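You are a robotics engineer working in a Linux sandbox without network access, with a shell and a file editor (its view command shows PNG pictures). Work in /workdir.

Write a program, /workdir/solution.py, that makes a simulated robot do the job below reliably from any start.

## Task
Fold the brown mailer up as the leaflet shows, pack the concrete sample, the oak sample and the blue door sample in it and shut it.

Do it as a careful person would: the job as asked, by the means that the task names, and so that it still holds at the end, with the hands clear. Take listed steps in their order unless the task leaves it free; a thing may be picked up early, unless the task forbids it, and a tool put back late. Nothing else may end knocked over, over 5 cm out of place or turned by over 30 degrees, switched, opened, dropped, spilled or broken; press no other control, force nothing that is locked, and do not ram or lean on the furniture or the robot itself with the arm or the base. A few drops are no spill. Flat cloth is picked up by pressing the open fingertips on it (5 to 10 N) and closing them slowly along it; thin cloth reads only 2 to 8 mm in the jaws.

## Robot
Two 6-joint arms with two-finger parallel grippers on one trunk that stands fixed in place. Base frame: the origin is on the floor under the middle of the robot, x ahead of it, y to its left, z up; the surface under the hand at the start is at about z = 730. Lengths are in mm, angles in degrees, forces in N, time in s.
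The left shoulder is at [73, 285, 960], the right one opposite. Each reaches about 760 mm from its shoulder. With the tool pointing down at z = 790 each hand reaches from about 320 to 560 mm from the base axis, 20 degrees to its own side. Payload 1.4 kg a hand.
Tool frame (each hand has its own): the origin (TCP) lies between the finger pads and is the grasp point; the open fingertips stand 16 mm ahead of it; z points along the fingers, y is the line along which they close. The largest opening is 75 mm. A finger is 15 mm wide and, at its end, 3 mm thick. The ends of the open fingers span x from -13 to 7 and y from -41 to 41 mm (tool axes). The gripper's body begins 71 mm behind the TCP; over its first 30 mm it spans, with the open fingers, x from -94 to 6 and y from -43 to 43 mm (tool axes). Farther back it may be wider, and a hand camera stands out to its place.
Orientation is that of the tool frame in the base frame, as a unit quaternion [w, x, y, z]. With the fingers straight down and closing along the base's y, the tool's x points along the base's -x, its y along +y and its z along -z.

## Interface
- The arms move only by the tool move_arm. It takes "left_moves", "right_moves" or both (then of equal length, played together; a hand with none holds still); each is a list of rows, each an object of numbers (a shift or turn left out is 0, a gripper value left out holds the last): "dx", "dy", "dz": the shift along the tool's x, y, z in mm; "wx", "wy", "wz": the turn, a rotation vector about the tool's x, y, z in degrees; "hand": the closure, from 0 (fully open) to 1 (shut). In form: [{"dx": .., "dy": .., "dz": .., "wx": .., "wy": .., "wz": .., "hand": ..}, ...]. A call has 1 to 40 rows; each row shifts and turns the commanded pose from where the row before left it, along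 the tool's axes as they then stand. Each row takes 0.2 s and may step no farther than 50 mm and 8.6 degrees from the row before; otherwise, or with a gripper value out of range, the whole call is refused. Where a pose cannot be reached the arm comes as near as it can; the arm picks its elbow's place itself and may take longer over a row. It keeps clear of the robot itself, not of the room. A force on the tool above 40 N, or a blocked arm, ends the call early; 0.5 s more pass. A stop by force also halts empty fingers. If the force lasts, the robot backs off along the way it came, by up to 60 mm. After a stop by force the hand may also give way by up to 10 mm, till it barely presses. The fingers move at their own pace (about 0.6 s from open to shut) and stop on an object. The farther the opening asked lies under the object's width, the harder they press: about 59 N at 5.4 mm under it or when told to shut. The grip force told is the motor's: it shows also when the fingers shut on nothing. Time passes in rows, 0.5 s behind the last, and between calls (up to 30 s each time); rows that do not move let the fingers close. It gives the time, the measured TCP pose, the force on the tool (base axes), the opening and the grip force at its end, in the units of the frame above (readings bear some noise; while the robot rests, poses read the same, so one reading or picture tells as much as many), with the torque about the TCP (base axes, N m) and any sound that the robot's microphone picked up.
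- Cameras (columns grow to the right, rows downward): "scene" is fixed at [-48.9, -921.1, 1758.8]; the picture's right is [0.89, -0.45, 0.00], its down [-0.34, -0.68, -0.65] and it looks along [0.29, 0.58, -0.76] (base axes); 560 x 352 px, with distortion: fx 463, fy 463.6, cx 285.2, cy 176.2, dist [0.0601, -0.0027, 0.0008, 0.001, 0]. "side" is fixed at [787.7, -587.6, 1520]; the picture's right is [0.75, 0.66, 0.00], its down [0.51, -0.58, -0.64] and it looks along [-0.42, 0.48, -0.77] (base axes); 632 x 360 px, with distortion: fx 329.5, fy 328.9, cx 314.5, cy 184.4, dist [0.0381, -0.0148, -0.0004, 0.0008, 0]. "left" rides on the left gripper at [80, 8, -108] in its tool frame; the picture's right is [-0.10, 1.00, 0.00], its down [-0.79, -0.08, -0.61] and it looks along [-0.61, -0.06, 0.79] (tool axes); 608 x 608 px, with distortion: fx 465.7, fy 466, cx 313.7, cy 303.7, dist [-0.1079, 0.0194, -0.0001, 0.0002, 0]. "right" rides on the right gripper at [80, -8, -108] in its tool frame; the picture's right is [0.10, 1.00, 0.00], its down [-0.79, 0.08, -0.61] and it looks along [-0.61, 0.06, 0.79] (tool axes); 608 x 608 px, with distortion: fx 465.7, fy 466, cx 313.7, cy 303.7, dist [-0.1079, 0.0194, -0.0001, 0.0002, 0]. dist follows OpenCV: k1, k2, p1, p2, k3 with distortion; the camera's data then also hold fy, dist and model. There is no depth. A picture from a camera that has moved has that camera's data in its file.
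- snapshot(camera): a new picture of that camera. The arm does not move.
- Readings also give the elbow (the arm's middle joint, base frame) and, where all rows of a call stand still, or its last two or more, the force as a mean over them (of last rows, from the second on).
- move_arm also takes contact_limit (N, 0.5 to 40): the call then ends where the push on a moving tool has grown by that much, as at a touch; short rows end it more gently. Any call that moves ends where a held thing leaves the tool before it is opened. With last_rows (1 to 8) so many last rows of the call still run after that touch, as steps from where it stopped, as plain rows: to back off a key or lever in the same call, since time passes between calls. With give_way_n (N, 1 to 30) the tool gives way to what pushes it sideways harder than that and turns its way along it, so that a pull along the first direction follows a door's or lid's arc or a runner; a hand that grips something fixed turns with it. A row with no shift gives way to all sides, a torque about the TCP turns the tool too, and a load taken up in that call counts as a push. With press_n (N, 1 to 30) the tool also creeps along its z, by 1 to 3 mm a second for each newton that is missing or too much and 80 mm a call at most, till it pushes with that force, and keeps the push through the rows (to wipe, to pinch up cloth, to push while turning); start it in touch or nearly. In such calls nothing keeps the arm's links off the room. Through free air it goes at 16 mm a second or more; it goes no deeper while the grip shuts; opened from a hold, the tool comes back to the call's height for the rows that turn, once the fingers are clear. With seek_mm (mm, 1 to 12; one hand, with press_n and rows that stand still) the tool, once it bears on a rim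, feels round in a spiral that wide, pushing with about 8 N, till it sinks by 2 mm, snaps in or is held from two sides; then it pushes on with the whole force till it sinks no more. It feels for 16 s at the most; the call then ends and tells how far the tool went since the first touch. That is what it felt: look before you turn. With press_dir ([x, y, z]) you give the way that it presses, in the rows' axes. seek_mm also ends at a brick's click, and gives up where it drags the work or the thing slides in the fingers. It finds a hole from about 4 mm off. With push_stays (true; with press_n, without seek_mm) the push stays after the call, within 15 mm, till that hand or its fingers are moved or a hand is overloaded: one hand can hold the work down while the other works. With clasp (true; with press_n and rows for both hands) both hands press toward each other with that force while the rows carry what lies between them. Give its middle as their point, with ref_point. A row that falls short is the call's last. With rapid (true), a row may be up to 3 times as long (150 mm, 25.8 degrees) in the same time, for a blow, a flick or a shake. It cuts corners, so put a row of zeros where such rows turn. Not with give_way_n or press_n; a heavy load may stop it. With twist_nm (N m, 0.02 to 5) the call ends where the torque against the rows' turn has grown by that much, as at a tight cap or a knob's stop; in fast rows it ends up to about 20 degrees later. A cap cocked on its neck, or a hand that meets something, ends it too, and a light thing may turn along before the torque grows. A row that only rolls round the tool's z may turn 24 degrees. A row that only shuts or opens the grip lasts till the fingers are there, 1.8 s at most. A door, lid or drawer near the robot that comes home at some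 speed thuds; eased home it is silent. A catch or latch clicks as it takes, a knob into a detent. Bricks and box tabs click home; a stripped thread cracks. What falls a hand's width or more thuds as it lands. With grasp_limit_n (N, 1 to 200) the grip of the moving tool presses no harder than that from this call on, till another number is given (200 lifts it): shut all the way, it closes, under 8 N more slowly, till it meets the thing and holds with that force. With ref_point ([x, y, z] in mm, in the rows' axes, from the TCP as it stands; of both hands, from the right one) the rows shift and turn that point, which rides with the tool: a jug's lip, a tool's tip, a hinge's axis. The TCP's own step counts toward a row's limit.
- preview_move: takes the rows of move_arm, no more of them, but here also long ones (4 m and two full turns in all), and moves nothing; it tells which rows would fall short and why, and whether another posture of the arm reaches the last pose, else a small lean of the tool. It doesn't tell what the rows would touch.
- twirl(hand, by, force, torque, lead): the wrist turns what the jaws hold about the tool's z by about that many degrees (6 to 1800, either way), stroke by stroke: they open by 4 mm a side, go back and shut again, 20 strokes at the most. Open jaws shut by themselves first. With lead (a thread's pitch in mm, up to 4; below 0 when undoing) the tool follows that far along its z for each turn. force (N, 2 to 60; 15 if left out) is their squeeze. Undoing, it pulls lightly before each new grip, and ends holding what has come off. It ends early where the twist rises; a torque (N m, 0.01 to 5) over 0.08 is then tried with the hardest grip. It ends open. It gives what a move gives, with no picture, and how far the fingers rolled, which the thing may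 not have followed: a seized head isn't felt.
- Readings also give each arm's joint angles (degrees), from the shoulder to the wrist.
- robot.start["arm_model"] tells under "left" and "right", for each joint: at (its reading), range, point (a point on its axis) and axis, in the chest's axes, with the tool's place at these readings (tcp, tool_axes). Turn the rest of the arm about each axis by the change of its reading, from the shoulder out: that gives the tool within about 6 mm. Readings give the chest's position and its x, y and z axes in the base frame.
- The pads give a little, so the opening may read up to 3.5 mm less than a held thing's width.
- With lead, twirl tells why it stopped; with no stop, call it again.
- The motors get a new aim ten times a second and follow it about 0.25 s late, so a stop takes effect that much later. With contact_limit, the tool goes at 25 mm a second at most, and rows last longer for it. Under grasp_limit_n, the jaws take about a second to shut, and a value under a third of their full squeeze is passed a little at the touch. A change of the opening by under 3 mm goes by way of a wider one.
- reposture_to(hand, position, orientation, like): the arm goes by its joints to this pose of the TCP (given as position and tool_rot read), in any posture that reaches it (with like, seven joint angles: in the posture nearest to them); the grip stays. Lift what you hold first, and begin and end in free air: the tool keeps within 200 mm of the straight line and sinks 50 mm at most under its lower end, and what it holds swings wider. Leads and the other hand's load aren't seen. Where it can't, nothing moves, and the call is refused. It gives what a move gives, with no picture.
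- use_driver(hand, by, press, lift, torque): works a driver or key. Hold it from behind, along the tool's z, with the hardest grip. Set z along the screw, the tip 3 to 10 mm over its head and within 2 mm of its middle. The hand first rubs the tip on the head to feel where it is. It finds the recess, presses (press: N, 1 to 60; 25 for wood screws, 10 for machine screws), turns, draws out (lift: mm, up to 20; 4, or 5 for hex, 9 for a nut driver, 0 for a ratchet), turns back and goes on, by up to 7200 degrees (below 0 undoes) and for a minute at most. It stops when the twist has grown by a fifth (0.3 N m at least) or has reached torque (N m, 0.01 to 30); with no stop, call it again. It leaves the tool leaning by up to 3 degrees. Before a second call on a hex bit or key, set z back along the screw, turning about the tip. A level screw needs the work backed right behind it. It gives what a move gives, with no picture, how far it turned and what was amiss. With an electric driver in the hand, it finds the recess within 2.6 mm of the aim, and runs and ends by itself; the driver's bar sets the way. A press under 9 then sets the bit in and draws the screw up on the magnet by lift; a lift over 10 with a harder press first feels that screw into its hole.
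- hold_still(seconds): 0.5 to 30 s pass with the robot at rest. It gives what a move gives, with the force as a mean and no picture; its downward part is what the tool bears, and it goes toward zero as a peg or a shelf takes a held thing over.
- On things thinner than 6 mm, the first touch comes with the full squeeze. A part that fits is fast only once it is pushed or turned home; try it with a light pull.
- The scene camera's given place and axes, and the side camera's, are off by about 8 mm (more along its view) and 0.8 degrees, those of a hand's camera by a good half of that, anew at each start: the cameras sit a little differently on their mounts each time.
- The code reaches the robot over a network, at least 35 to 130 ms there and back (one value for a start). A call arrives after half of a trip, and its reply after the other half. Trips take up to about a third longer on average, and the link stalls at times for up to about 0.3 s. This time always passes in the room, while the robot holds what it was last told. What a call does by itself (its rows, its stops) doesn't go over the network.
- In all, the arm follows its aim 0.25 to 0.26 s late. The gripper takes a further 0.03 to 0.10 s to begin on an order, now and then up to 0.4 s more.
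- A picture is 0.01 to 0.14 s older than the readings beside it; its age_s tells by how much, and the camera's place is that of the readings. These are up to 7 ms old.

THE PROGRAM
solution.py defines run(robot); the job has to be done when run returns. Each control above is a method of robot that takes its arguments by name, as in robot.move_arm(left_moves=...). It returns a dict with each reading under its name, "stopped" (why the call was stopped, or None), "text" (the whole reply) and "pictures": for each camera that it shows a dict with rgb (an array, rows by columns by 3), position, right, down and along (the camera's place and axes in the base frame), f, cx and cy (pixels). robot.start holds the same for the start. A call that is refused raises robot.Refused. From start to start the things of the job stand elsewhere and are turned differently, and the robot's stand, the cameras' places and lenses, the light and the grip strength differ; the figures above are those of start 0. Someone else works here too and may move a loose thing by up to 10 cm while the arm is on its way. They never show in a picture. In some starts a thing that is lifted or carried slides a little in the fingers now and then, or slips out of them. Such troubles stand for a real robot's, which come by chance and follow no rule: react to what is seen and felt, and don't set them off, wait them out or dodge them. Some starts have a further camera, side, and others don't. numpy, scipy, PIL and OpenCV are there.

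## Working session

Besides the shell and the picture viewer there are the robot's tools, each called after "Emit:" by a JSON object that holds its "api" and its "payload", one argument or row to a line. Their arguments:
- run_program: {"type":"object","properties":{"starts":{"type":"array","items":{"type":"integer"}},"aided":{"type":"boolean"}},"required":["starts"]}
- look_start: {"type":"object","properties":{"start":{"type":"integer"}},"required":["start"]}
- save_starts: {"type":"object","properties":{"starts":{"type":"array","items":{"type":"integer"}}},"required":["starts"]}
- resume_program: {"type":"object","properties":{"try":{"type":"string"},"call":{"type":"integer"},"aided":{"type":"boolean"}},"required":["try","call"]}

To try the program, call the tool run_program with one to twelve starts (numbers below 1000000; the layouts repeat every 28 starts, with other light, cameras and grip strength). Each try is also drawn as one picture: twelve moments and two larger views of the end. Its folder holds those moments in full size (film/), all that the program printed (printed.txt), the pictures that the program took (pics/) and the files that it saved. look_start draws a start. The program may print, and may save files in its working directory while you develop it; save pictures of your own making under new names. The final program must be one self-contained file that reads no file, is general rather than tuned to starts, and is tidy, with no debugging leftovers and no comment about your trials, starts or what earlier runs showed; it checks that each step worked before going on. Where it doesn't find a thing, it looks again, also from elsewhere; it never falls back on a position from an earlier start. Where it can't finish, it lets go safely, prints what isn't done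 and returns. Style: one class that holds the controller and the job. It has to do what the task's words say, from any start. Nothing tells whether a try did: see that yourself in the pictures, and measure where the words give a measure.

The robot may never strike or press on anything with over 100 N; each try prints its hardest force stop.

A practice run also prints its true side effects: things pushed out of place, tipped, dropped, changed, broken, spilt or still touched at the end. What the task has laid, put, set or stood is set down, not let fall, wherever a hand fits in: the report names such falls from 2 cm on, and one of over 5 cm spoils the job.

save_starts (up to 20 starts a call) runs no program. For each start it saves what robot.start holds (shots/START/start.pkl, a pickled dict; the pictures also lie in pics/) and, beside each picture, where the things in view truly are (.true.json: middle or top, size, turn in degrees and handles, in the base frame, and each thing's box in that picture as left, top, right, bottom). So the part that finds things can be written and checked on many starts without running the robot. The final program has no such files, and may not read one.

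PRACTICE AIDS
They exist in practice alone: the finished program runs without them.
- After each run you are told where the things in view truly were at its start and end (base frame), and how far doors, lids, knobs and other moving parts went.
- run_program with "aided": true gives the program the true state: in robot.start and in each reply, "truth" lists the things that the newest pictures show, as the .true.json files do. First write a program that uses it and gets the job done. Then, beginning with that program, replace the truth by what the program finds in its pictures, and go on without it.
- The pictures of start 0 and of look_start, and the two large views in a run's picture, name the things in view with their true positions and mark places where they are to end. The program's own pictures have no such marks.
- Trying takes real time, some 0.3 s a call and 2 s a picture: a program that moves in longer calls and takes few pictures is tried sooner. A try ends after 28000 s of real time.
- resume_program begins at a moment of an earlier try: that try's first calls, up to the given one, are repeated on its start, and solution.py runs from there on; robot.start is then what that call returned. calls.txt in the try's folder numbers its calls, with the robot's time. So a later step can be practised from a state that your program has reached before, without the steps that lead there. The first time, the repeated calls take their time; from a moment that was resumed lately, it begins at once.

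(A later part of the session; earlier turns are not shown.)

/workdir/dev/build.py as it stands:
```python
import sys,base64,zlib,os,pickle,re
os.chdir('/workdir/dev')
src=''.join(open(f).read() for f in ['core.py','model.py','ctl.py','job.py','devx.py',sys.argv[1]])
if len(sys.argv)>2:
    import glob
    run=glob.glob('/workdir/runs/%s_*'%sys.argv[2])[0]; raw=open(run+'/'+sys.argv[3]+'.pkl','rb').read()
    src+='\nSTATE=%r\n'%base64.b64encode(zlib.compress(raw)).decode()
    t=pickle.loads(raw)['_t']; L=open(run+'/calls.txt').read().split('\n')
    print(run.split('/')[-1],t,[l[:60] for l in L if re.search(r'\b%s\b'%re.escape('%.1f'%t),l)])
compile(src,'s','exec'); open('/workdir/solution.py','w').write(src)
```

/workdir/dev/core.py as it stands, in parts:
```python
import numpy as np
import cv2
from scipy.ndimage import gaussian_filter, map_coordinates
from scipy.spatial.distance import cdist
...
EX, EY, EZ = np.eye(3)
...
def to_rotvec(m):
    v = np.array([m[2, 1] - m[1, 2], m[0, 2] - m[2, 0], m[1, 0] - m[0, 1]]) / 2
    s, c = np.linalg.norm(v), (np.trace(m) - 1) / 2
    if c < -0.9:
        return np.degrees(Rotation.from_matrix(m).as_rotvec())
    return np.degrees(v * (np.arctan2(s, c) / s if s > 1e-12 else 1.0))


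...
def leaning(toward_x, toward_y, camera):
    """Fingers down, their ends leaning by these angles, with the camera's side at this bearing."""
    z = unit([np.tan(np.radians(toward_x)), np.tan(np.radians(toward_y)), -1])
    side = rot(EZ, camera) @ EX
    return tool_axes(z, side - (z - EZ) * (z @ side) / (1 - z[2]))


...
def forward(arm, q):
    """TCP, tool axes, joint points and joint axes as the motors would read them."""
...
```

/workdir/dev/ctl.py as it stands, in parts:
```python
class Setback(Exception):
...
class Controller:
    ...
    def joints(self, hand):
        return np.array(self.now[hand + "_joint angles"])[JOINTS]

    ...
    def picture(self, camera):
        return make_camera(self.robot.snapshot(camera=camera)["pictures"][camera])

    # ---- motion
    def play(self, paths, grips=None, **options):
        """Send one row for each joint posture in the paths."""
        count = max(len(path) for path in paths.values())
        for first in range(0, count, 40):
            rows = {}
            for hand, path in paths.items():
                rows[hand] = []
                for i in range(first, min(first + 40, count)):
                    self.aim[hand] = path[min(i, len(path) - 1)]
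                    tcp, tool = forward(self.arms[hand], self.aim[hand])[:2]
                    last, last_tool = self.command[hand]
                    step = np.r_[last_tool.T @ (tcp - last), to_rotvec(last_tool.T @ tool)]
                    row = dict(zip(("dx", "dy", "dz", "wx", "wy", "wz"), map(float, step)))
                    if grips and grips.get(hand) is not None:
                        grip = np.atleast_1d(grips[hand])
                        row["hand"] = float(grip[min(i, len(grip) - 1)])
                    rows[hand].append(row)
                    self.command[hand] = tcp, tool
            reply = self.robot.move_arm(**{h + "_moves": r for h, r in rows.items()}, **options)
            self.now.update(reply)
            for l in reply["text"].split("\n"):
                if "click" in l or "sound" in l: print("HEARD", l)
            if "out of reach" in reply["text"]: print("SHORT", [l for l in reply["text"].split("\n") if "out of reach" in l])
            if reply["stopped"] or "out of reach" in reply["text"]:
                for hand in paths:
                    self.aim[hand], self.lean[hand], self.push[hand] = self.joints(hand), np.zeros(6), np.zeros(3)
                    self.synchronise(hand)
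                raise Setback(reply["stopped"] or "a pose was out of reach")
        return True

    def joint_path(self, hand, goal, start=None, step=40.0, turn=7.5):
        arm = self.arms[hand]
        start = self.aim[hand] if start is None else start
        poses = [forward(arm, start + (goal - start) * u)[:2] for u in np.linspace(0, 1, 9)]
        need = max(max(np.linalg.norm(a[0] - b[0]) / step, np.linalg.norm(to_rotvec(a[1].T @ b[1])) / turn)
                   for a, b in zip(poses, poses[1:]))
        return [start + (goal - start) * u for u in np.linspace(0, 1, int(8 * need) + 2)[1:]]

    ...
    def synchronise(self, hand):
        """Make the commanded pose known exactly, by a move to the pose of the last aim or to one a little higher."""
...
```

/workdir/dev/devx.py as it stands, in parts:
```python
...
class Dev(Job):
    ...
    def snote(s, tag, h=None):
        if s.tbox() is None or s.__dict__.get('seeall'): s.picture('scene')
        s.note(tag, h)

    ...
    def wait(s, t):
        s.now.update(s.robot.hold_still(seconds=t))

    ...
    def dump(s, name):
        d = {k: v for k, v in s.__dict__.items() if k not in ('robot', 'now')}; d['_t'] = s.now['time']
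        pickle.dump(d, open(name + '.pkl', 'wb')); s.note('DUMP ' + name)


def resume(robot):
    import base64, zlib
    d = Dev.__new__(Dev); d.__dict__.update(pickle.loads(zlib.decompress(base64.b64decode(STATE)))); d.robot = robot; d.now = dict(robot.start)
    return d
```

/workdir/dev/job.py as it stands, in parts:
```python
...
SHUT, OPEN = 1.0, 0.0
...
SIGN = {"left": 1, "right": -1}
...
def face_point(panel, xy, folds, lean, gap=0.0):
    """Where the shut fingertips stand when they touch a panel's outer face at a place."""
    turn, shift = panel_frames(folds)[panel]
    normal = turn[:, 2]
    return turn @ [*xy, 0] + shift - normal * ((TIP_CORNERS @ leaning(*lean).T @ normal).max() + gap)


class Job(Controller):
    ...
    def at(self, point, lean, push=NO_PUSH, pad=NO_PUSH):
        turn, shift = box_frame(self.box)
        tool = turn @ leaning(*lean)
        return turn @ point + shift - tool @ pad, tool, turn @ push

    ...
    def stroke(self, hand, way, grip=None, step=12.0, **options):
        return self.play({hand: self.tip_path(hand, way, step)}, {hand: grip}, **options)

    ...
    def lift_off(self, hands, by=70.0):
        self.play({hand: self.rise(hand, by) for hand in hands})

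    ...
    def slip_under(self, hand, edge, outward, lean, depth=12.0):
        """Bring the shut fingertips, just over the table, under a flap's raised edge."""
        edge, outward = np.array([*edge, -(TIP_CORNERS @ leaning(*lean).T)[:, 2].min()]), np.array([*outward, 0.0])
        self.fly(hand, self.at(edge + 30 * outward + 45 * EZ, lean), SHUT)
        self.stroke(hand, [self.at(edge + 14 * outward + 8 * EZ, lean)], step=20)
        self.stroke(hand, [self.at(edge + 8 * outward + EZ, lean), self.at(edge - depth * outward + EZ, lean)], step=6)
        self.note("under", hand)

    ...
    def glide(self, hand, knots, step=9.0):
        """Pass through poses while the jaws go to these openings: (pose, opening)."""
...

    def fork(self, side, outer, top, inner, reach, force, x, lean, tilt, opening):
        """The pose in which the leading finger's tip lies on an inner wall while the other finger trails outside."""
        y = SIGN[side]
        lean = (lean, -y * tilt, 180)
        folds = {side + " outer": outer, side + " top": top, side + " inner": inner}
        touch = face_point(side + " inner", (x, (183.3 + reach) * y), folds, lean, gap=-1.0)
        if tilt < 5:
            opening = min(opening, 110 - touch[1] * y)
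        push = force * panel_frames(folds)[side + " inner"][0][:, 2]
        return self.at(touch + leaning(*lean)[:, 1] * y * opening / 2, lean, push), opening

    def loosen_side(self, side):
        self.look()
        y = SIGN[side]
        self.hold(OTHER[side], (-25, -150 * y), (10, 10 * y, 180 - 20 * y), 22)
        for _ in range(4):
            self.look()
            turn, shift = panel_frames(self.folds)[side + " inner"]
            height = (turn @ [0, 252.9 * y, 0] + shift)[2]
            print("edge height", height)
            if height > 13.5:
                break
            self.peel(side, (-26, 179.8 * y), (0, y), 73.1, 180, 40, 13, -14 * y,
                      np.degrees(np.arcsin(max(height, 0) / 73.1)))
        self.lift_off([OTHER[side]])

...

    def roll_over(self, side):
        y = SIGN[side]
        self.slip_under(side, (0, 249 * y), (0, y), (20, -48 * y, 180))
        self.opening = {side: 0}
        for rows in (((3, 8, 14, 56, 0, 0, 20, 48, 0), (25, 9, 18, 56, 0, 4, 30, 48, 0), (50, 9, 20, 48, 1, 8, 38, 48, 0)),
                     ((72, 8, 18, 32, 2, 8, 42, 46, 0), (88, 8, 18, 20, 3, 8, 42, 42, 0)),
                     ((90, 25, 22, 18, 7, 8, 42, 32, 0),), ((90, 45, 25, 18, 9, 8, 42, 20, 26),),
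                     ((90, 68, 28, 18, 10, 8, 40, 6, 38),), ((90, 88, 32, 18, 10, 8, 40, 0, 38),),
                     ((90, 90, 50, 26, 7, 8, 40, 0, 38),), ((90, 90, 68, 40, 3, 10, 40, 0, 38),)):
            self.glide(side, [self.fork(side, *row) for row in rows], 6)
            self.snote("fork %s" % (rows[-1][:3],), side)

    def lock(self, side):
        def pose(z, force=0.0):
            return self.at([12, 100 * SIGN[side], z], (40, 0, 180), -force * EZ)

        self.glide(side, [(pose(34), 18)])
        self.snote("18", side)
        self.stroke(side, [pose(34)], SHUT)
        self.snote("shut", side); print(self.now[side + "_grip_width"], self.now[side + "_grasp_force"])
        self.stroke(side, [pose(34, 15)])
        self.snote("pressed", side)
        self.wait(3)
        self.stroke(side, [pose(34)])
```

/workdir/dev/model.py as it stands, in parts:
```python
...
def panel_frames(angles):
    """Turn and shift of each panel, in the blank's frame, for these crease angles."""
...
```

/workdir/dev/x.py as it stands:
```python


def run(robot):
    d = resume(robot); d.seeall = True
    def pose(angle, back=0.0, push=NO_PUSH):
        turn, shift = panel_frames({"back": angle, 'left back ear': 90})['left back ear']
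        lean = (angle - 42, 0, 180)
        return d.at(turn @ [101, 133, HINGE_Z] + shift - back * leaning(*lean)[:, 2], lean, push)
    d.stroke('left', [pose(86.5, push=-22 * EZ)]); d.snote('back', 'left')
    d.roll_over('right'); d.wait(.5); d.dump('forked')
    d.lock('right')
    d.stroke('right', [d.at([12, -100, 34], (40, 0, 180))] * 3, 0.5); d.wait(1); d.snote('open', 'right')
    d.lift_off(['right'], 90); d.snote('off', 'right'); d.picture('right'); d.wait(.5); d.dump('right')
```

Emit:
{"api": "resume_program", "payload": {
  "try": "044_start17",
  "call": 319,
  "aided": true
}}

```text
start 17: the program ran to its end; ended at 673 s after 37 calls; force stops 0; side effects: sample mailer left back ear is still touched; picture: runs/047_start17/film.png
truly, at the start (base frame, mm): brown mailer middle [497.0, -192.0, 731.0], turned 170.0 degrees; concrete sample middle [383.0, 34.0, 738.0], turned -111.0 degrees; brown mailer inside top [496.0, -196.0, 733.0], turned 170.0 degrees; oak sample middle [540.0, 173.0, 738.0], turned -31.0 degrees; blue door sample middle [514.0, 70.0, 738.0], turned 167.0 degrees; soap pump middle [390.0, 425.0, 778.0], turned -90.0 degrees; swivel spout middle [509.0, 387.0, 842.0], turned 50.0 degrees; soap pump flange middle [320.0, 425.0, 760.0], turned -90.0 degrees; spout bush middle [300.0, 325.0, 747.0], turned -90.0 degrees; spout trim ring middle [370.0, 325.0, 736.0], turned -90.0 degrees; soap nozzle middle [461.0, 311.0, 742.0], turned 80.0 degrees; brown mailer right inner wall middle [281.0, -154.0, 731.0], turned to 0.0 degrees (shut 90.0, open 0.0); brown mailer right wall top middle [320.0, -161.0, 731.0], turned to 0.0 degrees (shut 90.0, open 0.0); brown mailer right outer wall middle [359.0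, -168.0, 731.0], turned to 0.0 degrees (shut 90.0, open 0.0); brown mailer right front ear middle [388.0, -75.0, 731.0], turned to -0.0 degrees (shut 90.0, open 0.0); brown mailer right back ear middle [355.0, -265.0, 731.0], turned to 0.0 degrees (shut 90.0, open 0.0)
truly, at the end (base frame, mm): brown mailer middle [430.0, -128.0, 732.0], turned -93.0 degrees; concrete sample middle [369.0, 194.0, 738.0], turned -97.0 degrees; brown mailer inside top [434.0, -128.0, 733.0], turned -93.0 degrees; oak sample middle [554.0, 219.0, 738.0], turned -45.0 degrees; blue door sample middle [462.0, 210.0, 738.0], turned 143.0 degrees; brown mailer left back ear middle [470.0, -31.0, 768.0], turned to 93.0 degrees (shut 90.0, open 0.0); brown mailer left front ear middle [398.0, -19.0, 769.0], turned to 76.0 degrees (shut 90.0, open 0.0); brown mailer right inner wall middle [424.0, -243.0, 808.0], turned to 65.0 degrees (shut 90.0, open 0.0); brown mailer left outer wall middle [437.0, 12.0, 732.0], turned to 0.6 degrees (shut 90.0, open 0.0); brown mailer right front ear middle [388.0, -226.0, 769.0], turned to 88.0 degrees (shut 90.0, open 0.0); brown mailer right wall top middle [423.0, -276.0, 792.0], turned to 42.8 degrees (shut 90.0, open 0.0); brown mailer left wall top middle [439.0, 52.0, 732.0], turned to 0.8 degrees (shut 90.0, open 0.0); brown mailer right outer wall middle [424.0, -254.0, 760.0], turned to 51.0 degrees (shut 90.0, open 0.0); brown mailer left lid wing middle [521.0, -12.0, 861.0], turned to 0.1 degrees (shut 90.0, open 0.0); brown mailer back wall middle [493.0, -131.0, 768.0], turned to 87.1 degrees (shut 90.0, open 0.0); brown mailer right back ear middle [461.0, -230.0, 768.0], turned to 88.8 degrees (shut 90.0, open 0.0)
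truly, parts that move: brown mailer right inner wall turns from 90 (shut) to 0 (open) degrees: 0 at the start, 0 to 111.4 on the way, 65 at the end; brown mailer right wall top turns from 90 (shut) to 0 (open) degrees: 0 at the start, 0 to 81.6 on the way, 42.8 at the end; brown mailer right outer wall turns from 90 (shut) to 0 (open) degrees: 0 at the start, 0 to 90.4 on the way, 51 at the end; brown mailer right front ear turns from 90 (shut) to 0 (open) degrees: -0 at the start, -0 to 97.4 on the way, 88 at the end; brown mailer right back ear turns from 90 (shut) to 0 (open) degrees: 0 at the start, 0 to 93.1 on the way, 88.8 at the end; brown mailer left back ear turns from 90 (shut) to 0 (open) degrees: 90.9 at the start, 90.9 to 93.6 on the way, 93 at the end; brown mailer left front ear turns from 90 (shut) to 0 (open) degrees: 75.8 at the start, 75.8 to 76 on the way, 76 at the end; brown mailer left outer wall turns from 90 (shut) to 0 (open) degrees: 0.3 at the start, 0.3 to 0.7 on the way, 0.6 at the end
back t633 l(29 104 33) e(-2 4 -10) F(-5 2 25) lid=-18 tuck=0 back=88 Rfe=96 
route right 0 5
under t640 r(0 -244 4) e(0 -7 -1) F(1 -6 0) lid=0 Rfe=0 Ri=11 
fork (50, 9, 20) t646 r(7 -169 111) e(-1 -3 2) F(2 -2 -2) box(2 1 -1) tilt0 Lbe=92 Ri=21 Li=0 front=0 Rt=9 Ro=47 Rbe=93 
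fork (88, 8, 18) t649 r(5 -100 105) e(-3 1 3) F(3 -1 0) box(1 2 -2) tilt0 Ri=16 Rt=5 Ro=88 back=0 Rfe=96 
fork (90, 25, 22) t650 r(3 -87 97) e(-5 3 0) F(0 -3 4) box(1 2 -2) tilt0 Ri=26 Rt=22 Ro=90 
fork (90, 45, 25) t651 r(1 -91 84) e(-8 5 -3) F(2 -0 4) box(-1 3 -3) tilt0 Lbe=94 Rt=50 
fork (90, 68, 28) t653 r(-0 -101 75) e(-9 -4 -4) F(-3 0 9) box(-1 3 -3) tilt0 Rt=82 Ri=25 Ro=85 Rfe=97 
fork (90, 88, 32) t654 r(6 -99 70) e(-2 -5 -0) F(-1 3 9) box(-1 3 -3) tilt0 Rt=67 Lbe=93 Ri=56 Ro=84 Rfe=90 Rbe=92 
fork (90, 90, 50) t655 r(10 -101 60) e(2 -8 3) F(3 2 2) box(-1 3 -3) tilt0 Rt=57 Ri=88 Ro=87 Rbe=89 Rfe=89 
fork (90, 90, 68) t656 r(9 -102 41) e(-0 -8 2) F(-1 1 2) box(-1 3 -3) tilt0 Rt=78 Ro=89 Rbe=90 back=89 
DUMP forked t658 box(-1 3 -3) tilt0 Ro=89 Ri=88 Lbe=93 Rt=78 Rbe=90 Rfe=89 Lfe=76 back=89 
18 t659 r(13 -98 39) e(1 2 5) F(0 1 1) box(0 2 -3) tilt0 Ri=93 Rt=77 Rfe=90 
shut t660 r(14 -101 39) e(2 -1 5) F(0 1 -0) box(0 0 -2) tilt0 Ri=111 Ro=90 Lbe=92 Rt=69 back=87 
8.8 56.8
pressed t662 r(10 -102 34) e(-2 -2 -0) F(-7 0 25) box(0 0 -2) tilt0  
open t670 r(15 -100 39) e(3 -0 5) F(-0 1 0) Ri=95 Ro=89 Rt=64 Rbe=89 Rfe=89 
off t672 r(-45 -103 105) e(1 -3 2) F(1 0 -2) box(-1 1 -3) tilt0 Ro=51 Ri=65 Lbe=93 Rt=43 Rfe=88 
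DUMP right t673 box(-1 1 -3) tilt0 Lbe=93 Lfe=76 Ri=65 Rfe=88 Rt=43 Ro=51 back=87 Rbe=89
```

```bash
cd /workdir; cat dev/vis.py dev/off.py dev/mont.py; ls runs | tail -50 | tr '\n' ' '; ls runs/029_start17/pics | head -60 | tr '\n' ' '; ls dev/*.png *.png 2>/dev/null
```

```text
import json,pickle,glob,numpy as np,cv2
from PIL import Image
from kin import *
class Cam:
    def __init__(s,p):
        s.rgb=p.get('rgb'); s.t=np.array(p['position'],float)
        u,_,v=np.linalg.svd(np.column_stack([p['right'],p['down'],p['along']])); s.R=u@v
        s.f=np.array([p['f'],p.get('fy',p['f'])]); s.c=np.array([p['cx'],p['cy']]); s.d=np.array(p.get('dist',[0]*5),float)
    def proj(s,P,R=None,t=None):
        R=s.R if R is None else R; t=s.t if t is None else t
        X=(np.asarray(P,float)-t)@R; z=np.maximum(X[...,2],1e-3); x=X[...,0]/z; y=X[...,1]/z
        r2=np.minimum(x*x+y*y,2.0); k1,k2,p1,p2,k3=s.d; g=1+r2*(k1+r2*(k2+r2*k3))
        return np.stack([x*g+2*p1*x*y+p2*(r2+2*x*x),y*g+p1*(r2+2*y*y)+2*p2*x*y],-1)*s.f+s.c
    def ray(s,uv):
        K=np.array([[s.f[0],0,s.c[0]],[0,s.f[1],s.c[1]],[0,0,1]])
        x=cv2.undistortPoints(np.asarray(uv,float).reshape(-1,1,2),K,s.d).reshape(-1,2)
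        return np.c_[x,np.ones(len(x))]@s.R.T
    def onz(s,uv,z):
        r=s.ray(uv); return s.t+r*((z-s.t[2])/r[:,2])[:,None]
def load(f):
    p=json.load(open(f[:-4]+'.json')); p['rgb']=np.array(Image.open(f).convert('RGB')); return Cam(p)
def truth(s):
    T={}
    for f in glob.glob(f'/workdir/shots/{s}/pics/*.true.json'):
        for t in json.load(open(f))['things']: T[t['name']]=t
    return T
NOM={'':(0,0),' back wall':(98,0),' front wall':(-98,0),' left back ear':(96.5,127.7),' right back ear':(96.5,-127.7),' left front ear':(-96.6,127.7),' right front ear':(-96.6,-127.7),' left inner wall':(0,219.2),' right inner wall':(0,-219.2),' left outer wall':(0,140),' right outer wall':(0,-140),' lid':(194.3,0),' left wall top':(0,179.9),' right wall top':(0,-179.9)}
def truepose(T):
    A=np.array([v for k,v in NOM.items() if 'brown mailer'+k in T]);B=np.array([T['brown mailer'+k]['centre'][:2] for k in NOM if 'brown mailer'+k in T])
    a=A-A.mean(0);b=B-B.mean(0); th=np.arctan2((a[:,0]*b[:,1]-a[:,1]*b[:,0]).sum(),(a*b).sum())
    R=rv([0,0,np.degrees(th)]); return R,np.r_[B.mean(0)-R[:2,:2]@A.mean(0),730.]
def rect(c,R,t,z=3,sc=2,x0=-160,x1=340,y0=-280,y1=280):
    X,Y=np.meshgrid(np.arange(x0,x1,1/sc),np.arange(y1,y0,-1/sc))
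    uv=c.proj(np.stack([X,Y,0*X+z],-1)@R.T+t).astype(np.float32)
    return cv2.remap(c.rgb,uv[...,0],uv[...,1],cv2.INTER_CUBIC)
import pickle,glob
exec(''.join(open('/workdir/dev/'+f).read() for f in ['core.py','model.py','ctl.py','job.py','devx.py']))
def load(run,name):
    d=Dev.__new__(Dev); d.__dict__.update(pickle.load(open(glob.glob('/workdir/runs/%s_*'%run)[0]+'/'+name+'.pkl','rb'))); return d
import sys
from PIL import Image, ImageDraw
def mont(files,out,cols=3,scale=1.0):
    ims=[Image.open(f).convert('RGB') for f in files]
    ims=[i.resize((int(i.width*scale),int(i.height*scale)),Image.LANCZOS) for i in ims]
    w=max(i.width for i in ims); rows=[ims[k:k+cols] for k in range(0,len(ims),cols)]
    H=sum(max(i.height for i in r) for r in rows)
    W=Image.new('RGB',(w*min(cols,len(ims)),H)); y=0;k=0
    for r in rows:
        for j,i in enumerate(r):
            W.paste(i,(j*w,y)); ImageDraw.Draw(W).text((j*w+3,y+2),files[k].split('/')[-1],fill=(255,255,0)); k+=1
        y+=max(i.height for i in r)
    W.save(out)
if __name__=='__main__':
    mont(sys.argv[4:],sys.argv[1],int(sys.argv[2]),float(sys.argv[3]))
003_start0 004_start3 004_start4 005_start1 006_start1 007_start1 008_start1 009_start1 010_start1 011_start1 012_start17 013_start17 014_start17 015_start17 016_start17 017_start17 018_start17 019_start17 020_start17 021_start17 022_start17 023_start17 024_start17 025_start17 026_start17 027_start17 028_start17 029_start17 030_start17 031_start17 032_start17 033_start17 034_start17 035_start17 036_start17 037_start17 038_start17 039_start17 040_start17 041_start17 042_start17 043_start17 044_start17 045_start17 046_start17 047_start17 094_scene.json 094_scene.png 095_scene.json 095_scene.png 106_scene.json 106_scene.png 137_scene.json 137_scene.png 157_scene.json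 157_scene.png 
```

View /workdir/runs/047_start17/pics/413_right.png

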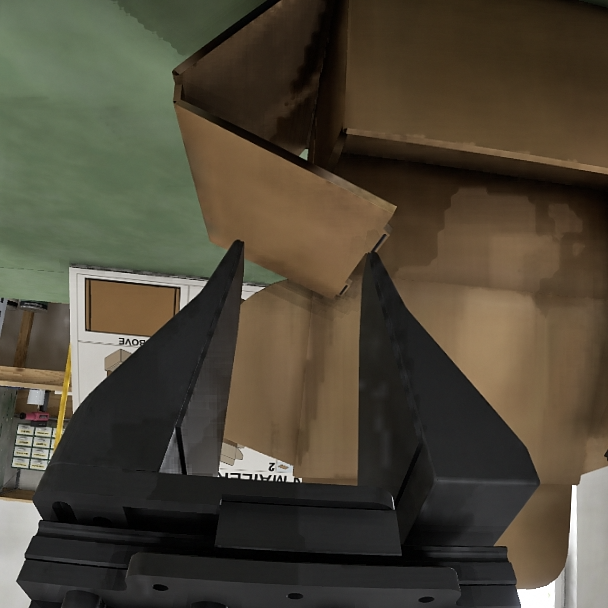

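```bash
cd /workdir/dev; python - <<'E'
s=open('job.py').read()
a=s.index('    def fork('); b=s.index('    def loosen_side')
s=s[:a]+'''    def fork(self, side, outer, top, inner, reach, force, x, lean, tilt, outside):
        """The pose in which the leading finger's tip lies on an inner wall while the other finger trails outside."""
        y = SIGN[side]
        lean = (lean, -y * tilt, 180)
        folds = {side + " outer": outer, side + " top": top, side + " inner": inner}
        touch = face_point(side + " inner", (x, (183.3 + reach) * y), folds, lean, gap=-1.0)
        across = leaning(*lean)[:, 1]
        opening = max(outside - touch[1] * y, 0) / across[1]
        push = force * panel_frames(folds)[side + " inner"][0][:, 2]
        return self.at(touch + across * y * opening / 2, lean, push), opening

'''+s[b:]
a=s.index('    def roll_over(')
s=s[:a]+'''    def roll_over(self, side):
        y = SIGN[side]
        self.slip_under(side, (0, 249 * y), (0, y), (20, -48 * y, 180))
        self.opening = {side: 0}
        for rows in (((3, 8, 14, 56, 0, 0, 20, 48, 0), (25, 9, 18, 56, 0, 4, 30, 48, 0), (50, 9, 20, 48, 1, 8, 38, 48, 0)),
                     ((72, 8, 18, 32, 2, 10, 42, 46, 0), (88, 8, 18, 22, 2, 12, 42, 42, 0)),
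                     ((90, 25, 22, 22, 4, 12, 42, 34, 110),), ((90, 52, 24, 24, 4, 12, 42, 26, 110),),
                     ((90, 80, 26, 28, 3, 12, 40, 20, 108),), ((90, 90, 36, 34, 2, 12, 40, 14, 104),),
                     ((90, 90, 55, 42, 1, 12, 40, 6, 104),), ((90, 90, 72, 50, 0, 12, 40, -4, 108),)):
            self.glide(side, [self.fork(side, *row) for row in rows], 6)
            self.snote("fork %s" % (rows[-1][:3],), side)

    def lock(self, side):
        def pose(z, force=0.0):
            return self.at([12, 102.5 * SIGN[side], z], (40, 9 * SIGN[side], 180), -force * EZ)

        self.glide(side, [(pose(26), 22)])
        self.snote("22", side)
        self.stroke(side, [pose(26)], SHUT, grasp_limit_n=14)
        self.snote("shut", side); print(self.now[side + "_grip_width"], self.now[side + "_grasp_force"])
        self.stroke(side, [pose(22, 10)])
        self.snote("pressed", side)
        self.stroke(side, [pose(16, 14)])
        self.snote("pressed", side); print(self.now[side + "_grip_width"], self.now[side + "_grasp_force"])
        self.wait(3)
        self.stroke(side, [pose(20)])
'''
open('job.py','w').write(s)
E
sed -i "s/d.at(\[12, -100, 34\], (40, 0, 180))\] \* 3, 0.5)/d.at([12, -100, 22], (40, 0, 180))] * 3, 0.5, grasp_limit_n=200)/" x.py
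python build.py x.py 044 gripped
```

```text
044_start17 631.8 ['319 631.8 s hold_still']
```

Emit:
{"api": "resume_program", "payload": {
  "try": "044_start17",
  "call": 319,
  "aided": true
}}

```text
start 17: the program crashed; ended at 656 s after 19 calls; force stops 0; side effects: sample mailer left back ear is still touched; sample mailer right side is still touched; sample mailer right inner is still touched; picture: runs/048_start17/film.png
truly, at the start (base frame, mm): brown mailer middle [497.0, -192.0, 731.0], turned 170.0 degrees; concrete sample middle [383.0, 34.0, 738.0], turned -111.0 degrees; brown mailer inside top [496.0, -196.0, 733.0], turned 170.0 degrees; oak sample middle [540.0, 173.0, 738.0], turned -31.0 degrees; blue door sample middle [514.0, 70.0, 738.0], turned 167.0 degrees; soap pump middle [390.0, 425.0, 778.0], turned -90.0 degrees; swivel spout middle [509.0, 387.0, 842.0], turned 50.0 degrees; soap pump flange middle [320.0, 425.0, 760.0], turned -90.0 degrees; spout bush middle [300.0, 325.0, 747.0], turned -90.0 degrees; spout trim ring middle [370.0, 325.0, 736.0], turned -90.0 degrees; soap nozzle middle [461.0, 311.0, 742.0], turned 80.0 degrees; brown mailer right inner wall middle [281.0, -154.0, 731.0], turned to 0.0 degrees (shut 90.0, open 0.0); brown mailer right wall top middle [320.0, -161.0, 731.0], turned to 0.0 degrees (shut 90.0, open 0.0); brown mailer right outer wall middle [359.0, -168.0, 731.0], turned to 0.0 degrees (shut 90.0, open 0.0); brown mailer right front ear middle [388.0, -75.0, 731.0], turned to -0.0 degrees (shut 90.0, open 0.0); brown mailer right back ear middle [355.0, -265.0, 731.0], turned to 0.0 degrees (shut 90.0, open 0.0)
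truly, at the end (base frame, mm): brown mailer middle [433.0, -127.0, 732.0], turned -91.0 degrees; concrete sample middle [369.0, 194.0, 738.0], turned -97.0 degrees; brown mailer inside top [437.0, -127.0, 733.0], turned -91.0 degrees; oak sample middle [554.0, 219.0, 738.0], turned -45.0 degrees; blue door sample middle [462.0, 210.0, 738.0], turned 143.0 degrees; brown mailer right wall top middle [431.0, -230.0, 806.0], turned to 78.8 degrees (shut 90.0, open 0.0); brown mailer left back ear middle [470.0, -29.0, 767.0], turned to 92.7 degrees (shut 90.0, open 0.0); brown mailer right inner wall middle [432.0, -201.0, 781.0], turned to 58.1 degrees (shut 90.0, open 0.0); brown mailer right outer wall middle [431.0, -232.0, 769.0], turned to 87.2 degrees (shut 90.0, open 0.0); brown mailer right back ear middle [465.0, -228.0, 768.0], turned to 89.3 degrees (shut 90.0, open 0.0); brown mailer right front ear middle [395.0, -226.0, 769.0], turned to 89.2 degrees (shut 90.0, open 0.0); brown mailer left front ear middle [399.0, -19.0, 768.0], turned to 75.8 degrees (shut 90.0, open 0.0); brown mailer left outer wall middle [437.0, 13.0, 732.0], turned to 0.3 degrees (shut 90.0, open 0.0); brown mailer left wall top middle [438.0, 53.0, 732.0], turned to 0.9 degrees (shut 90.0, open 0.0); brown mailer right lid wing middle [513.0, -248.0, 862.0], turned to 0.1 degrees (shut 90.0, open 0.0); brown mailer left lid wing middle [518.0, -9.0, 861.0], turned to 0.1 degrees (shut 90.0, open 0.0)
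truly, parts that move: brown mailer right inner wall turns from 90 (shut) to 0 (open) degrees: 0 at the start, 0 to 58.4 on the way, 58.1 at the end; brown mailer right wall top turns from 90 (shut) to 0 (open) degrees: 0 at the start, 0 to 79.8 on the way, 78.8 at the end; brown mailer right outer wall turns from 90 (shut) to 0 (open) degrees: 0 at the start, 0 to 90.4 on the way, 87.2 at the end; brown mailer right front ear turns from 90 (shut) to 0 (open) degrees: -0 at the start, -0 to 110.1 on the way, 89.2 at the end; brown mailer right back ear turns from 90 (shut) to 0 (open) degrees: 0 at the start, 0 to 93 on the way, 89.3 at the end; brown mailer left back ear turns from 90 (shut) to 0 (open) degrees: 90.9 at the start, 90.6 to 92.7 on the way, 92.7 at the end; brown mailer left front ear turns from 90 (shut) to 0 (open) degrees: 75.8 at the start, 75.8 to 75.8 on the way, 75.8 at the end; brown mailer left outer wall turns from 90 (shut) to 0 (open) degrees: 0.3 at the start, 0.3 to 0.4 on the way, 0.3 at the end
back t633 l(26 105 31) e(-4 5 -12) F(-6 3 26) lid=-18 tuck=0 back=88 Rfe=96 
route right 0 5
under t640 r(0 -244 4) e(0 -7 -0) F(1 -6 0) lid=0 Rfe=0 Ri=11 
fork (50, 9, 20) t645 r(7 -169 111) e(-1 -3 2) F(1 -2 0) Ri=21 Li=0 front=0 Rt=9 Ro=48 Rfe=96 
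fork (88, 8, 18) t648 r(11 -100 106) e(-1 -0 3) F(1 -0 0) Ri=16 Rt=5 Ro=88 back=0 Rbe=93 
fork (90, 25, 22) t650 r(10 -95 96) e(-4 4 3) F(0 -2 3) Ri=28 Lbe=92 Rt=19 Ro=90 
fork (90, 52, 24) t651 r(11 -92 84) e(-3 1 1) F(0 -1 4) Rt=47 
fork (90, 80, 26) t652 r(14 -92 70) e(-0 -4 2) F(-0 -0 4) Rt=80 Ri=27 Ro=84 
fork (90, 90, 36) t654 r(22 -85 64) e(8 -0 9) F(-4 -2 9) Rt=71 Ri=41 Ro=90 Rfe=110 
Traceback (most recent call last):
  File "solution.py", line 1029, in run
    d.roll_over('right'); d.wait(.5); d.dump('forked')
    ~~~~~~~~~~~^^^^^^^^^
  File "solution.py", line 908, in roll_over
    self.glide(side, [self.fork(side, *row) for row in rows], 6)
    ~~~~~~~~~~^^^^^^^^^^^^^^^^^^^^^^^^^^^^^^^^^^^^^^^^^^^^^^^^^^
  File "solution.py", line 841, in glide
    self.play({hand: path}, {hand: grips})
    ~~~~~~~~~^^^^^^^^^^^^^^^^^^^^^^^^^^^^^
  File "solution.py", line 428, in play
    raise Setback(reply["stopped"] or "a pose was out of reach")
<run_path>.Setback: stopped in row 3 (right hand): the held thing left the tool; the commanded pose is now the measured one
```

```bash
cd /workdir/dev; python - <<'E'
s=open('job.py').read()
a=s.index('    def roll_over('); b=s.index('    def lock(')
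s=s[:a]+'''    def roll_over(self, side):
        y = SIGN[side]
        self.slip_under(side, (0, 249 * y), (0, y), (20, -48 * y, 180))
        self.opening = {side: 0}
        for rows in (((3, 8, 14, 56, 0, 0, 20, 48, 0), (25, 9, 18, 56, 0, 4, 30, 48, 0), (50, 9, 20, 48, 1, 8, 38, 48, 0)),
                     ((72, 8, 18, 34, 2, 10, 42, 46, 0), (88, 8, 18, 26, 2, 12, 42, 44, 104)),
                     ((90, 25, 22, 26, 4, 12, 42, 42, 110),), ((90, 52, 24, 30, 4, 12, 42, 38, 105),),
                     ((90, 78, 26, 36, 4, 12, 40, 30, 101),), ((90, 88, 36, 42, 3, 12, 40, 20, 101),),
                     ((90, 90, 55, 48, 1, 12, 40, 8, 101),), ((90, 90, 72, 52, 0, 12, 40, -3, 104),)):
            self.glide(side, [self.fork(side, *row) for row in rows], 6)
            self.snote("fork %s w%.0f g%.0f" % (rows[-1][:3], self.now[side + "_grip_width"], self.now[side + "_grasp_force"]), side)

'''+s[b:]
open('job.py','w').write(s)
E
python build.py x.py 044 gripped
```

```text
044_start17 631.8 ['319 631.8 s hold_still']
```

Emit:
{"api": "resume_program", "payload": {
  "try": "044_start17",
  "call": 319,
  "aided": true
}}

```text
start 17: the program ran to its end; ended at 676 s after 39 calls; force stops 0; side effects: sample mailer left back ear is still touched; sample mailer right inner is still touched; picture: runs/049_start17/film.png
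truly, at the start (base frame, mm): brown mailer middle [497.0, -192.0, 731.0], turned 170.0 degrees; concrete sample middle [383.0, 34.0, 738.0], turned -111.0 degrees; brown mailer inside top [496.0, -196.0, 733.0], turned 170.0 degrees; oak sample middle [540.0, 173.0, 738.0], turned -31.0 degrees; blue door sample middle [514.0, 70.0, 738.0], turned 167.0 degrees; soap pump middle [390.0, 425.0, 778.0], turned -90.0 degrees; swivel spout middle [509.0, 387.0, 842.0], turned 50.0 degrees; soap pump flange middle [320.0, 425.0, 760.0], turned -90.0 degrees; spout bush middle [300.0, 325.0, 747.0], turned -90.0 degrees; spout trim ring middle [370.0, 325.0, 736.0], turned -90.0 degrees; soap nozzle middle [461.0, 311.0, 742.0], turned 80.0 degrees; brown mailer right inner wall middle [281.0, -154.0, 731.0], turned to 0.0 degrees (shut 90.0, open 0.0); brown mailer right wall top middle [320.0, -161.0, 731.0], turned to 0.0 degrees (shut 90.0, open 0.0); brown mailer right outer wall middle [359.0, -168.0, 731.0], turned to 0.0 degrees (shut 90.0, open 0.0); brown mailer right front ear middle [388.0, -75.0, 731.0], turned to -0.0 degrees (shut 90.0, open 0.0); brown mailer right back ear middle [355.0, -265.0, 731.0], turned to 0.0 degrees (shut 90.0, open 0.0)
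truly, at the end (base frame, mm): brown mailer middle [429.0, -125.0, 732.0], turned -94.0 degrees; concrete sample middle [369.0, 194.0, 738.0], turned -97.0 degrees; brown mailer inside top [432.0, -125.0, 733.0], turned -94.0 degrees; oak sample middle [554.0, 219.0, 738.0], turned -45.0 degrees; blue door sample middle [462.0, 210.0, 738.0], turned 143.0 degrees; brown mailer left back ear middle [470.0, -30.0, 767.0], turned to 94.8 degrees (shut 90.0, open 0.0); brown mailer right inner wall middle [420.0, -236.0, 809.0], turned to 50.2 degrees (shut 90.0, open 0.0); brown mailer left front ear middle [399.0, -16.0, 769.0], turned to 75.9 degrees (shut 90.0, open 0.0); brown mailer right front ear middle [384.0, -223.0, 769.0], turned to 87.9 degrees (shut 90.0, open 0.0); brown mailer left outer wall middle [439.0, 15.0, 732.0], turned to 0.6 degrees (shut 90.0, open 0.0); brown mailer right wall top middle [418.0, -271.0, 793.0], turned to 56.5 degrees (shut 90.0, open 0.0); brown mailer right outer wall middle [419.0, -250.0, 761.0], turned to 52.9 degrees (shut 90.0, open 0.0); brown mailer left wall top middle [442.0, 54.0, 732.0], turned to 0.9 degrees (shut 90.0, open 0.0); brown mailer left lid wing middle [518.0, -12.0, 862.0], turned to 0.1 degrees (shut 90.0, open 0.0); brown mailer right back ear middle [455.0, -227.0, 767.0], turned to 89.2 degrees (shut 90.0, open 0.0); brown mailer back wall middle [490.0, -130.0, 768.0], turned to 89.4 degrees (shut 90.0, open 0.0)
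truly, parts that move: brown mailer right inner wall turns from 90 (shut) to 0 (open) degrees: 0 at the start, 0 to 94.4 on the way, 50.2 at the end; brown mailer right wall top turns from 90 (shut) to 0 (open) degrees: 0 at the start, 0 to 98.2 on the way, 56.5 at the end; brown mailer right outer wall turns from 90 (shut) to 0 (open) degrees: 0 at the start, 0 to 90.4 on the way, 52.9 at the end; brown mailer right front ear turns from 90 (shut) to 0 (open) degrees: -0 at the start, -0 to 96.5 on the way, 87.9 at the end; brown mailer right back ear turns from 90 (shut) to 0 (open) degrees: 0 at the start, 0 to 93 on the way, 89.2 at the end; brown mailer left back ear turns from 90 (shut) to 0 (open) degrees: 90.9 at the start, 90.9 to 94.8 on the way, 94.8 at the end; brown mailer left front ear turns from 90 (shut) to 0 (open) degrees: 75.8 at the start, 75.8 to 75.9 on the way, 75.9 at the end; brown mailer left outer wall turns from 90 (shut) to 0 (open) degrees: 0.3 at the start, 0.3 to 0.7 on the way, 0.6 at the end
back t633 l(29 104 33) e(-2 4 -10) F(-5 2 25) lid=-18 tuck=0 back=88 Rfe=96 
route right 0 5
under t640 r(0 -244 4) e(0 -7 -0) F(0 -5 2) box(2 1 -1) tilt0 lid=0 Rfe=0 Ri=11 
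fork (50, 9, 20) w0 g42 t645 r(7 -169 111) e(-1 -3 1) F(1 -2 -1) box(2 1 -1) tilt0 Lbe=92 Ri=22 Li=0 front=0 Rt=10 Ro=47 Rbe=93 
fork (88, 8, 18) w6 g0 t649 r(11 -101 108) e(-2 0 3) F(-1 1 2) box(1 1 -2) tilt0 Ri=16 Rt=6 Ro=88 back=0 Rfe=96 
fork (90, 25, 22) w31 g0 t650 r(11 -95 96) e(-4 2 3) F(-1 -2 4) box(0 2 -2) tilt0 Ri=27 Lbe=93 Rt=16 Ro=90 
fork (90, 52, 24) w41 g1 t651 r(12 -88 81) e(-4 -0 1) F(-1 1 4) box(0 2 -2) tilt0 Rt=45 Ri=28 
fork (90, 78, 26) w46 g1 t653 r(12 -87 62) e(-3 -6 -1) F(-2 0 4) box(0 2 -2) tilt0 Rt=81 Ri=27 
fork (90, 88, 36) w45 g0 t654 r(13 -86 51) e(-1 -6 1) F(0 0 4) box(0 2 -2) tilt0 Rt=96 Ri=31 Rfe=94 
fork (90, 90, 55) w37 g1 t656 r(15 -86 40) e(3 -3 4) F(-1 1 2) box(0 2 -2) tilt0 Rt=98 Ri=46 Ro=89 Rbe=92 Rfe=91 back=89 
fork (90, 90, 72) w28 g0 t657 r(16 -91 32) e(4 -1 5) F(-2 -0 2) box(0 2 -2) tilt0 Ri=62 Ro=90 Rbe=91 Rfe=90 
DUMP forked t658 box(0 2 -2) tilt0 Ri=62 Ro=90 Lbe=93 Rbe=91 Rt=98 Rfe=90 Lfe=76 back=89 
22 t659 r(17 -93 31) e(5 9 5) F(-2 -0 5) box(0 2 -2) tilt0 Ri=73 Rt=90 Rfe=91 
shut t660 r(17 -93 31) e(5 10 5) F(-4 -2 6) box(0 2 -2) tilt0 Ri=74 
24.0 17.0
pressed t662 r(17 -94 27) e(5 8 5) F(-7 -0 20) box(1 2 -2) tilt0 Rbe=92 Rt=89 
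pressed t663 r(16 -95 21) e(4 8 5) F(-8 1 24) box(1 2 -2) tilt0 Ri=76 
25.3 16.5
open t672 r(14 -100 25) e(2 0 3) F(2 0 -1) box(-1 3 -3) tilt0 Ri=85 Ro=89 Lbe=94 Rbe=90 Rt=81 Rfe=89 
off t674 r(-46 -104 93) e(-0 -4 2) F(-0 -1 -1) box(-3 4 -4) tilt0 Ro=53 Ri=50 Lbe=95 Rbe=89 Rt=56 Rfe=88 
DUMP right t676 box(-2 4 -4) tilt0 Lbe=95 Ri=50 Lfe=76 Rfe=88 Rt=56 Ro=53 Rbe=89 back=89
```

```bash
cd /workdir/dev; cat > x.py <<'E'


def run(robot):
    d = resume(robot); d.seeall = True
    def pose(z, force=0.0, tilt=0):
        return d.at([12, -99.5, z], (40, -tilt, 180), -force * EZ)
    def n(tag): d.snote(tag + ' w%.1f g%.0f' % (d.now['right_grip_width'], d.now['right_grasp_force']), 'right')
    d.glide('right', [(pose(26), 24)]); n('24')
    d.stroke('right', [pose(26)], SHUT); n('shut')
    d.stroke('right', [pose(26)] * 5, SHUT, grasp_limit_n=12); n('12N')
    d.stroke('right', [pose(26)] * 5, SHUT, grasp_limit_n=5); n('5N')
    d.stroke('right', [pose(20, 3)] + [pose(20, 3)] * 3, SHUT); n('down')
    d.stroke('right', [pose(20)] * 5, 1 - 11 / 75); n('11')
    d.stroke('right', [pose(20)] * 3, 0.5, grasp_limit_n=200); d.wait(1); n('open')
    d.lift_off(['right'], 90); d.snote('off', 'right'); d.picture('right'); d.wait(.5); d.dump('right')
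E
python build.py x.py 049 forked
```

```text
049_start17 658.4 ['341 658.4 s hold_still']
```

Emit:
{"api": "resume_program", "payload": {
  "try": "049_start17",
  "call": 341,
  "aided": true
}}

```text
start 17: the program crashed; ended at 661 s after 2 calls; force stops 0; side effects: sample mailer left back ear is still touched; sample mailer right side is still touched; sample mailer right inner is still touched; picture: runs/050_start17/film.png
truly, at the start (base frame, mm): brown mailer middle [497.0, -192.0, 731.0], turned 170.0 degrees; concrete sample middle [383.0, 34.0, 738.0], turned -111.0 degrees; brown mailer inside top [496.0, -196.0, 733.0], turned 170.0 degrees; oak sample middle [540.0, 173.0, 738.0], turned -31.0 degrees; blue door sample middle [514.0, 70.0, 738.0], turned 167.0 degrees; soap pump middle [390.0, 425.0, 778.0], turned -90.0 degrees; swivel spout middle [509.0, 387.0, 842.0], turned 50.0 degrees; soap pump flange middle [320.0, 425.0, 760.0], turned -90.0 degrees; spout bush middle [300.0, 325.0, 747.0], turned -90.0 degrees; spout trim ring middle [370.0, 325.0, 736.0], turned -90.0 degrees; soap nozzle middle [461.0, 311.0, 742.0], turned 80.0 degrees; brown mailer right inner wall middle [281.0, -154.0, 731.0], turned to 0.0 degrees (shut 90.0, open 0.0); brown mailer right wall top middle [320.0, -161.0, 731.0], turned to 0.0 degrees (shut 90.0, open 0.0); brown mailer right outer wall middle [359.0, -168.0, 731.0], turned to 0.0 degrees (shut 90.0, open 0.0); brown mailer right front ear middle [388.0, -75.0, 731.0], turned to -0.0 degrees (shut 90.0, open 0.0); brown mailer right back ear middle [355.0, -265.0, 731.0], turned to 0.0 degrees (shut 90.0, open 0.0)
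truly, at the end (base frame, mm): brown mailer middle [433.0, -127.0, 732.0], turned -92.0 degrees; concrete sample middle [369.0, 194.0, 738.0], turned -97.0 degrees; brown mailer inside top [437.0, -128.0, 733.0], turned -92.0 degrees; oak sample middle [554.0, 219.0, 738.0], turned -45.0 degrees; blue door sample middle [462.0, 210.0, 738.0], turned 143.0 degrees; brown mailer right inner wall middle [430.0, -213.0, 770.0], turned to 66.7 degrees (shut 90.0, open 0.0); brown mailer right outer wall middle [430.0, -231.0, 768.0], turned to 89.7 degrees (shut 90.0, open 0.0); brown mailer left back ear middle [471.0, -30.0, 767.0], turned to 92.6 degrees (shut 90.0, open 0.0); brown mailer right back ear middle [464.0, -229.0, 767.0], turned to 89.6 degrees (shut 90.0, open 0.0); brown mailer right wall top middle [430.0, -227.0, 804.0], turned to 95.7 degrees (shut 90.0, open 0.0); brown mailer right front ear middle [393.0, -226.0, 769.0], turned to 89.5 degrees (shut 90.0, open 0.0); brown mailer left front ear middle [400.0, -19.0, 769.0], turned to 75.8 degrees (shut 90.0, open 0.0); brown mailer left outer wall middle [439.0, 12.0, 732.0], turned to 0.3 degrees (shut 90.0, open 0.0); brown mailer left wall top middle [440.0, 52.0, 732.0], turned to 0.9 degrees (shut 90.0, open 0.0); brown mailer left lid wing middle [519.0, -11.0, 862.0], turned to 0.1 degrees (shut 90.0, open 0.0); brown mailer back wall middle [495.0, -130.0, 768.0], turned to 89.4 degrees (shut 90.0, open 0.0)
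truly, parts that move: brown mailer right inner wall turns from 90 (shut) to 0 (open) degrees: 0 at the start, 0 to 66.7 on the way, 66.7 at the end; brown mailer right wall top turns from 90 (shut) to 0 (open) degrees: 0 at the start, 0 to 98.2 on the way, 95.7 at the end; brown mailer right outer wall turns from 90 (shut) to 0 (open) degrees: 0 at the start, 0 to 90.4 on the way, 89.7 at the end; brown mailer right front ear turns from 90 (shut) to 0 (open) degrees: -0 at the start, -0 to 96.5 on the way, 89.5 at the end; brown mailer right back ear turns from 90 (shut) to 0 (open) degrees: 0 at the start, 0 to 93 on the way, 89.6 at the end; brown mailer left back ear turns from 90 (shut) to 0 (open) degrees: 90.9 at the start, 90.9 to 93 on the way, 92.6 at the end; brown mailer left front ear turns from 90 (shut) to 0 (open) degrees: 75.8 at the start, 75.8 to 75.8 on the way, 75.8 at the end; brown mailer left outer wall turns from 90 (shut) to 0 (open) degrees: 0.3 at the start, 0.3 to 0.4 on the way, 0.3 at the end
Traceback (most recent call last):
  File "solution.py", line 1027, in run
    d.glide('right', [(pose(26), 24)]); n('24')
    ~~~~~~~^^^^^^^^^^^^^^^^^^^^^^^^^^^
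  File "solution.py", line 841, in glide
    self.play({hand: path}, {hand: grips})
    ~~~~~~~~~^^^^^^^^^^^^^^^^^^^^^^^^^^^^^
  File "solution.py", line 428, in play
    raise Setback(reply["stopped"] or "a pose was out of reach")
<run_path>.Setback: stopped in row 2 (right hand): the held thing left the tool; the commanded pose is now the measured one
```

```bash
cd /workdir/dev; sed -n 1,14p ctl.py; python - <<'E'
s=open('ctl.py').read()
a=s.index('    def play('); b=s.index('    def joint_path')
s=s[:a]+'''    def play(self, paths, grips=None, carrying=False, **options):
        """Send one row for each joint posture in the paths."""
        count, first = max(len(path) for path in paths.values()), 0
        while first < count:
            rows = {hand: [] for hand in paths}
            for i in range(first, min(first + 40, count)):
                for hand, path in paths.items():
                    self.aim[hand] = path[min(i, len(path) - 1)]
                    tcp, tool = forward(self.arms[hand], self.aim[hand])[:2]
                    last, last_tool = self.command[hand]
                    step = np.r_[last_tool.T @ (tcp - last), to_rotvec(last_tool.T @ tool)]
                    row = dict(zip(("dx", "dy", "dz", "wx", "wy", "wz"), map(float, step)))
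                    if grips and grips.get(hand) is not None:
                        grip = np.atleast_1d(grips[hand])
                        row["hand"] = float(grip[min(i, len(grip) - 1)])
                    rows[hand].append(row)
                    self.command[hand] = tcp, tool
            reply = self.robot.move_arm(**{h + "_moves": r for h, r in rows.items()}, **options)
            self.now.update(reply)
            for l in reply["text"].split("\\n"):
                if "click" in l or "sound" in l: print("HEARD", l)
            if "out of reach" in reply["text"]: print("SHORT", [l for l in reply["text"].split("\\n") if "out of reach" in l])
            stop = reply["stopped"] or ""
            if "left the tool" in stop and not carrying:
                print("LEFT", stop)
                first += int(re.search(r"row (\\d+)", stop).group(1))
                for hand, path in paths.items():
                    self.aim[hand] = path[min(first, len(path)) - 1]
                    self.synchronise(hand)
            elif stop or "out of reach" in reply["text"]:
                for hand in paths:
                    self.aim[hand], self.lean[hand], self.push[hand] = self.joints(hand), np.zeros(6), np.zeros(3)
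                    self.synchronise(hand)
                raise Setback(stop or "a pose was out of reach")
            else:
                first += 40

'''+s[b:]
open('ctl.py','w').write(s)
s=open('core.py').read()
s=s.replace('import numpy as np\nimport cv2\n','import re\n\nimport cv2\nimport numpy as np\n',1)
open('core.py','w').write(s)
E
python build.py x.py 049 forked
```

```text
class Setback(Exception):
    pass


class Controller:
    def __init__(self, robot):
        self.robot = robot
        self.now = dict(robot.start)
        chest = np.array(robot.start["chest position"])
        self.arms = {h: make_arm(robot.start["arm_model"][h], chest) for h in HANDS}
        self.command = {h: self.read_pose(h) for h in HANDS}
        self.aim = {h: self.joints(h) for h in HANDS}
049_start17 658.4 ['341 658.4 s hold_still']
```

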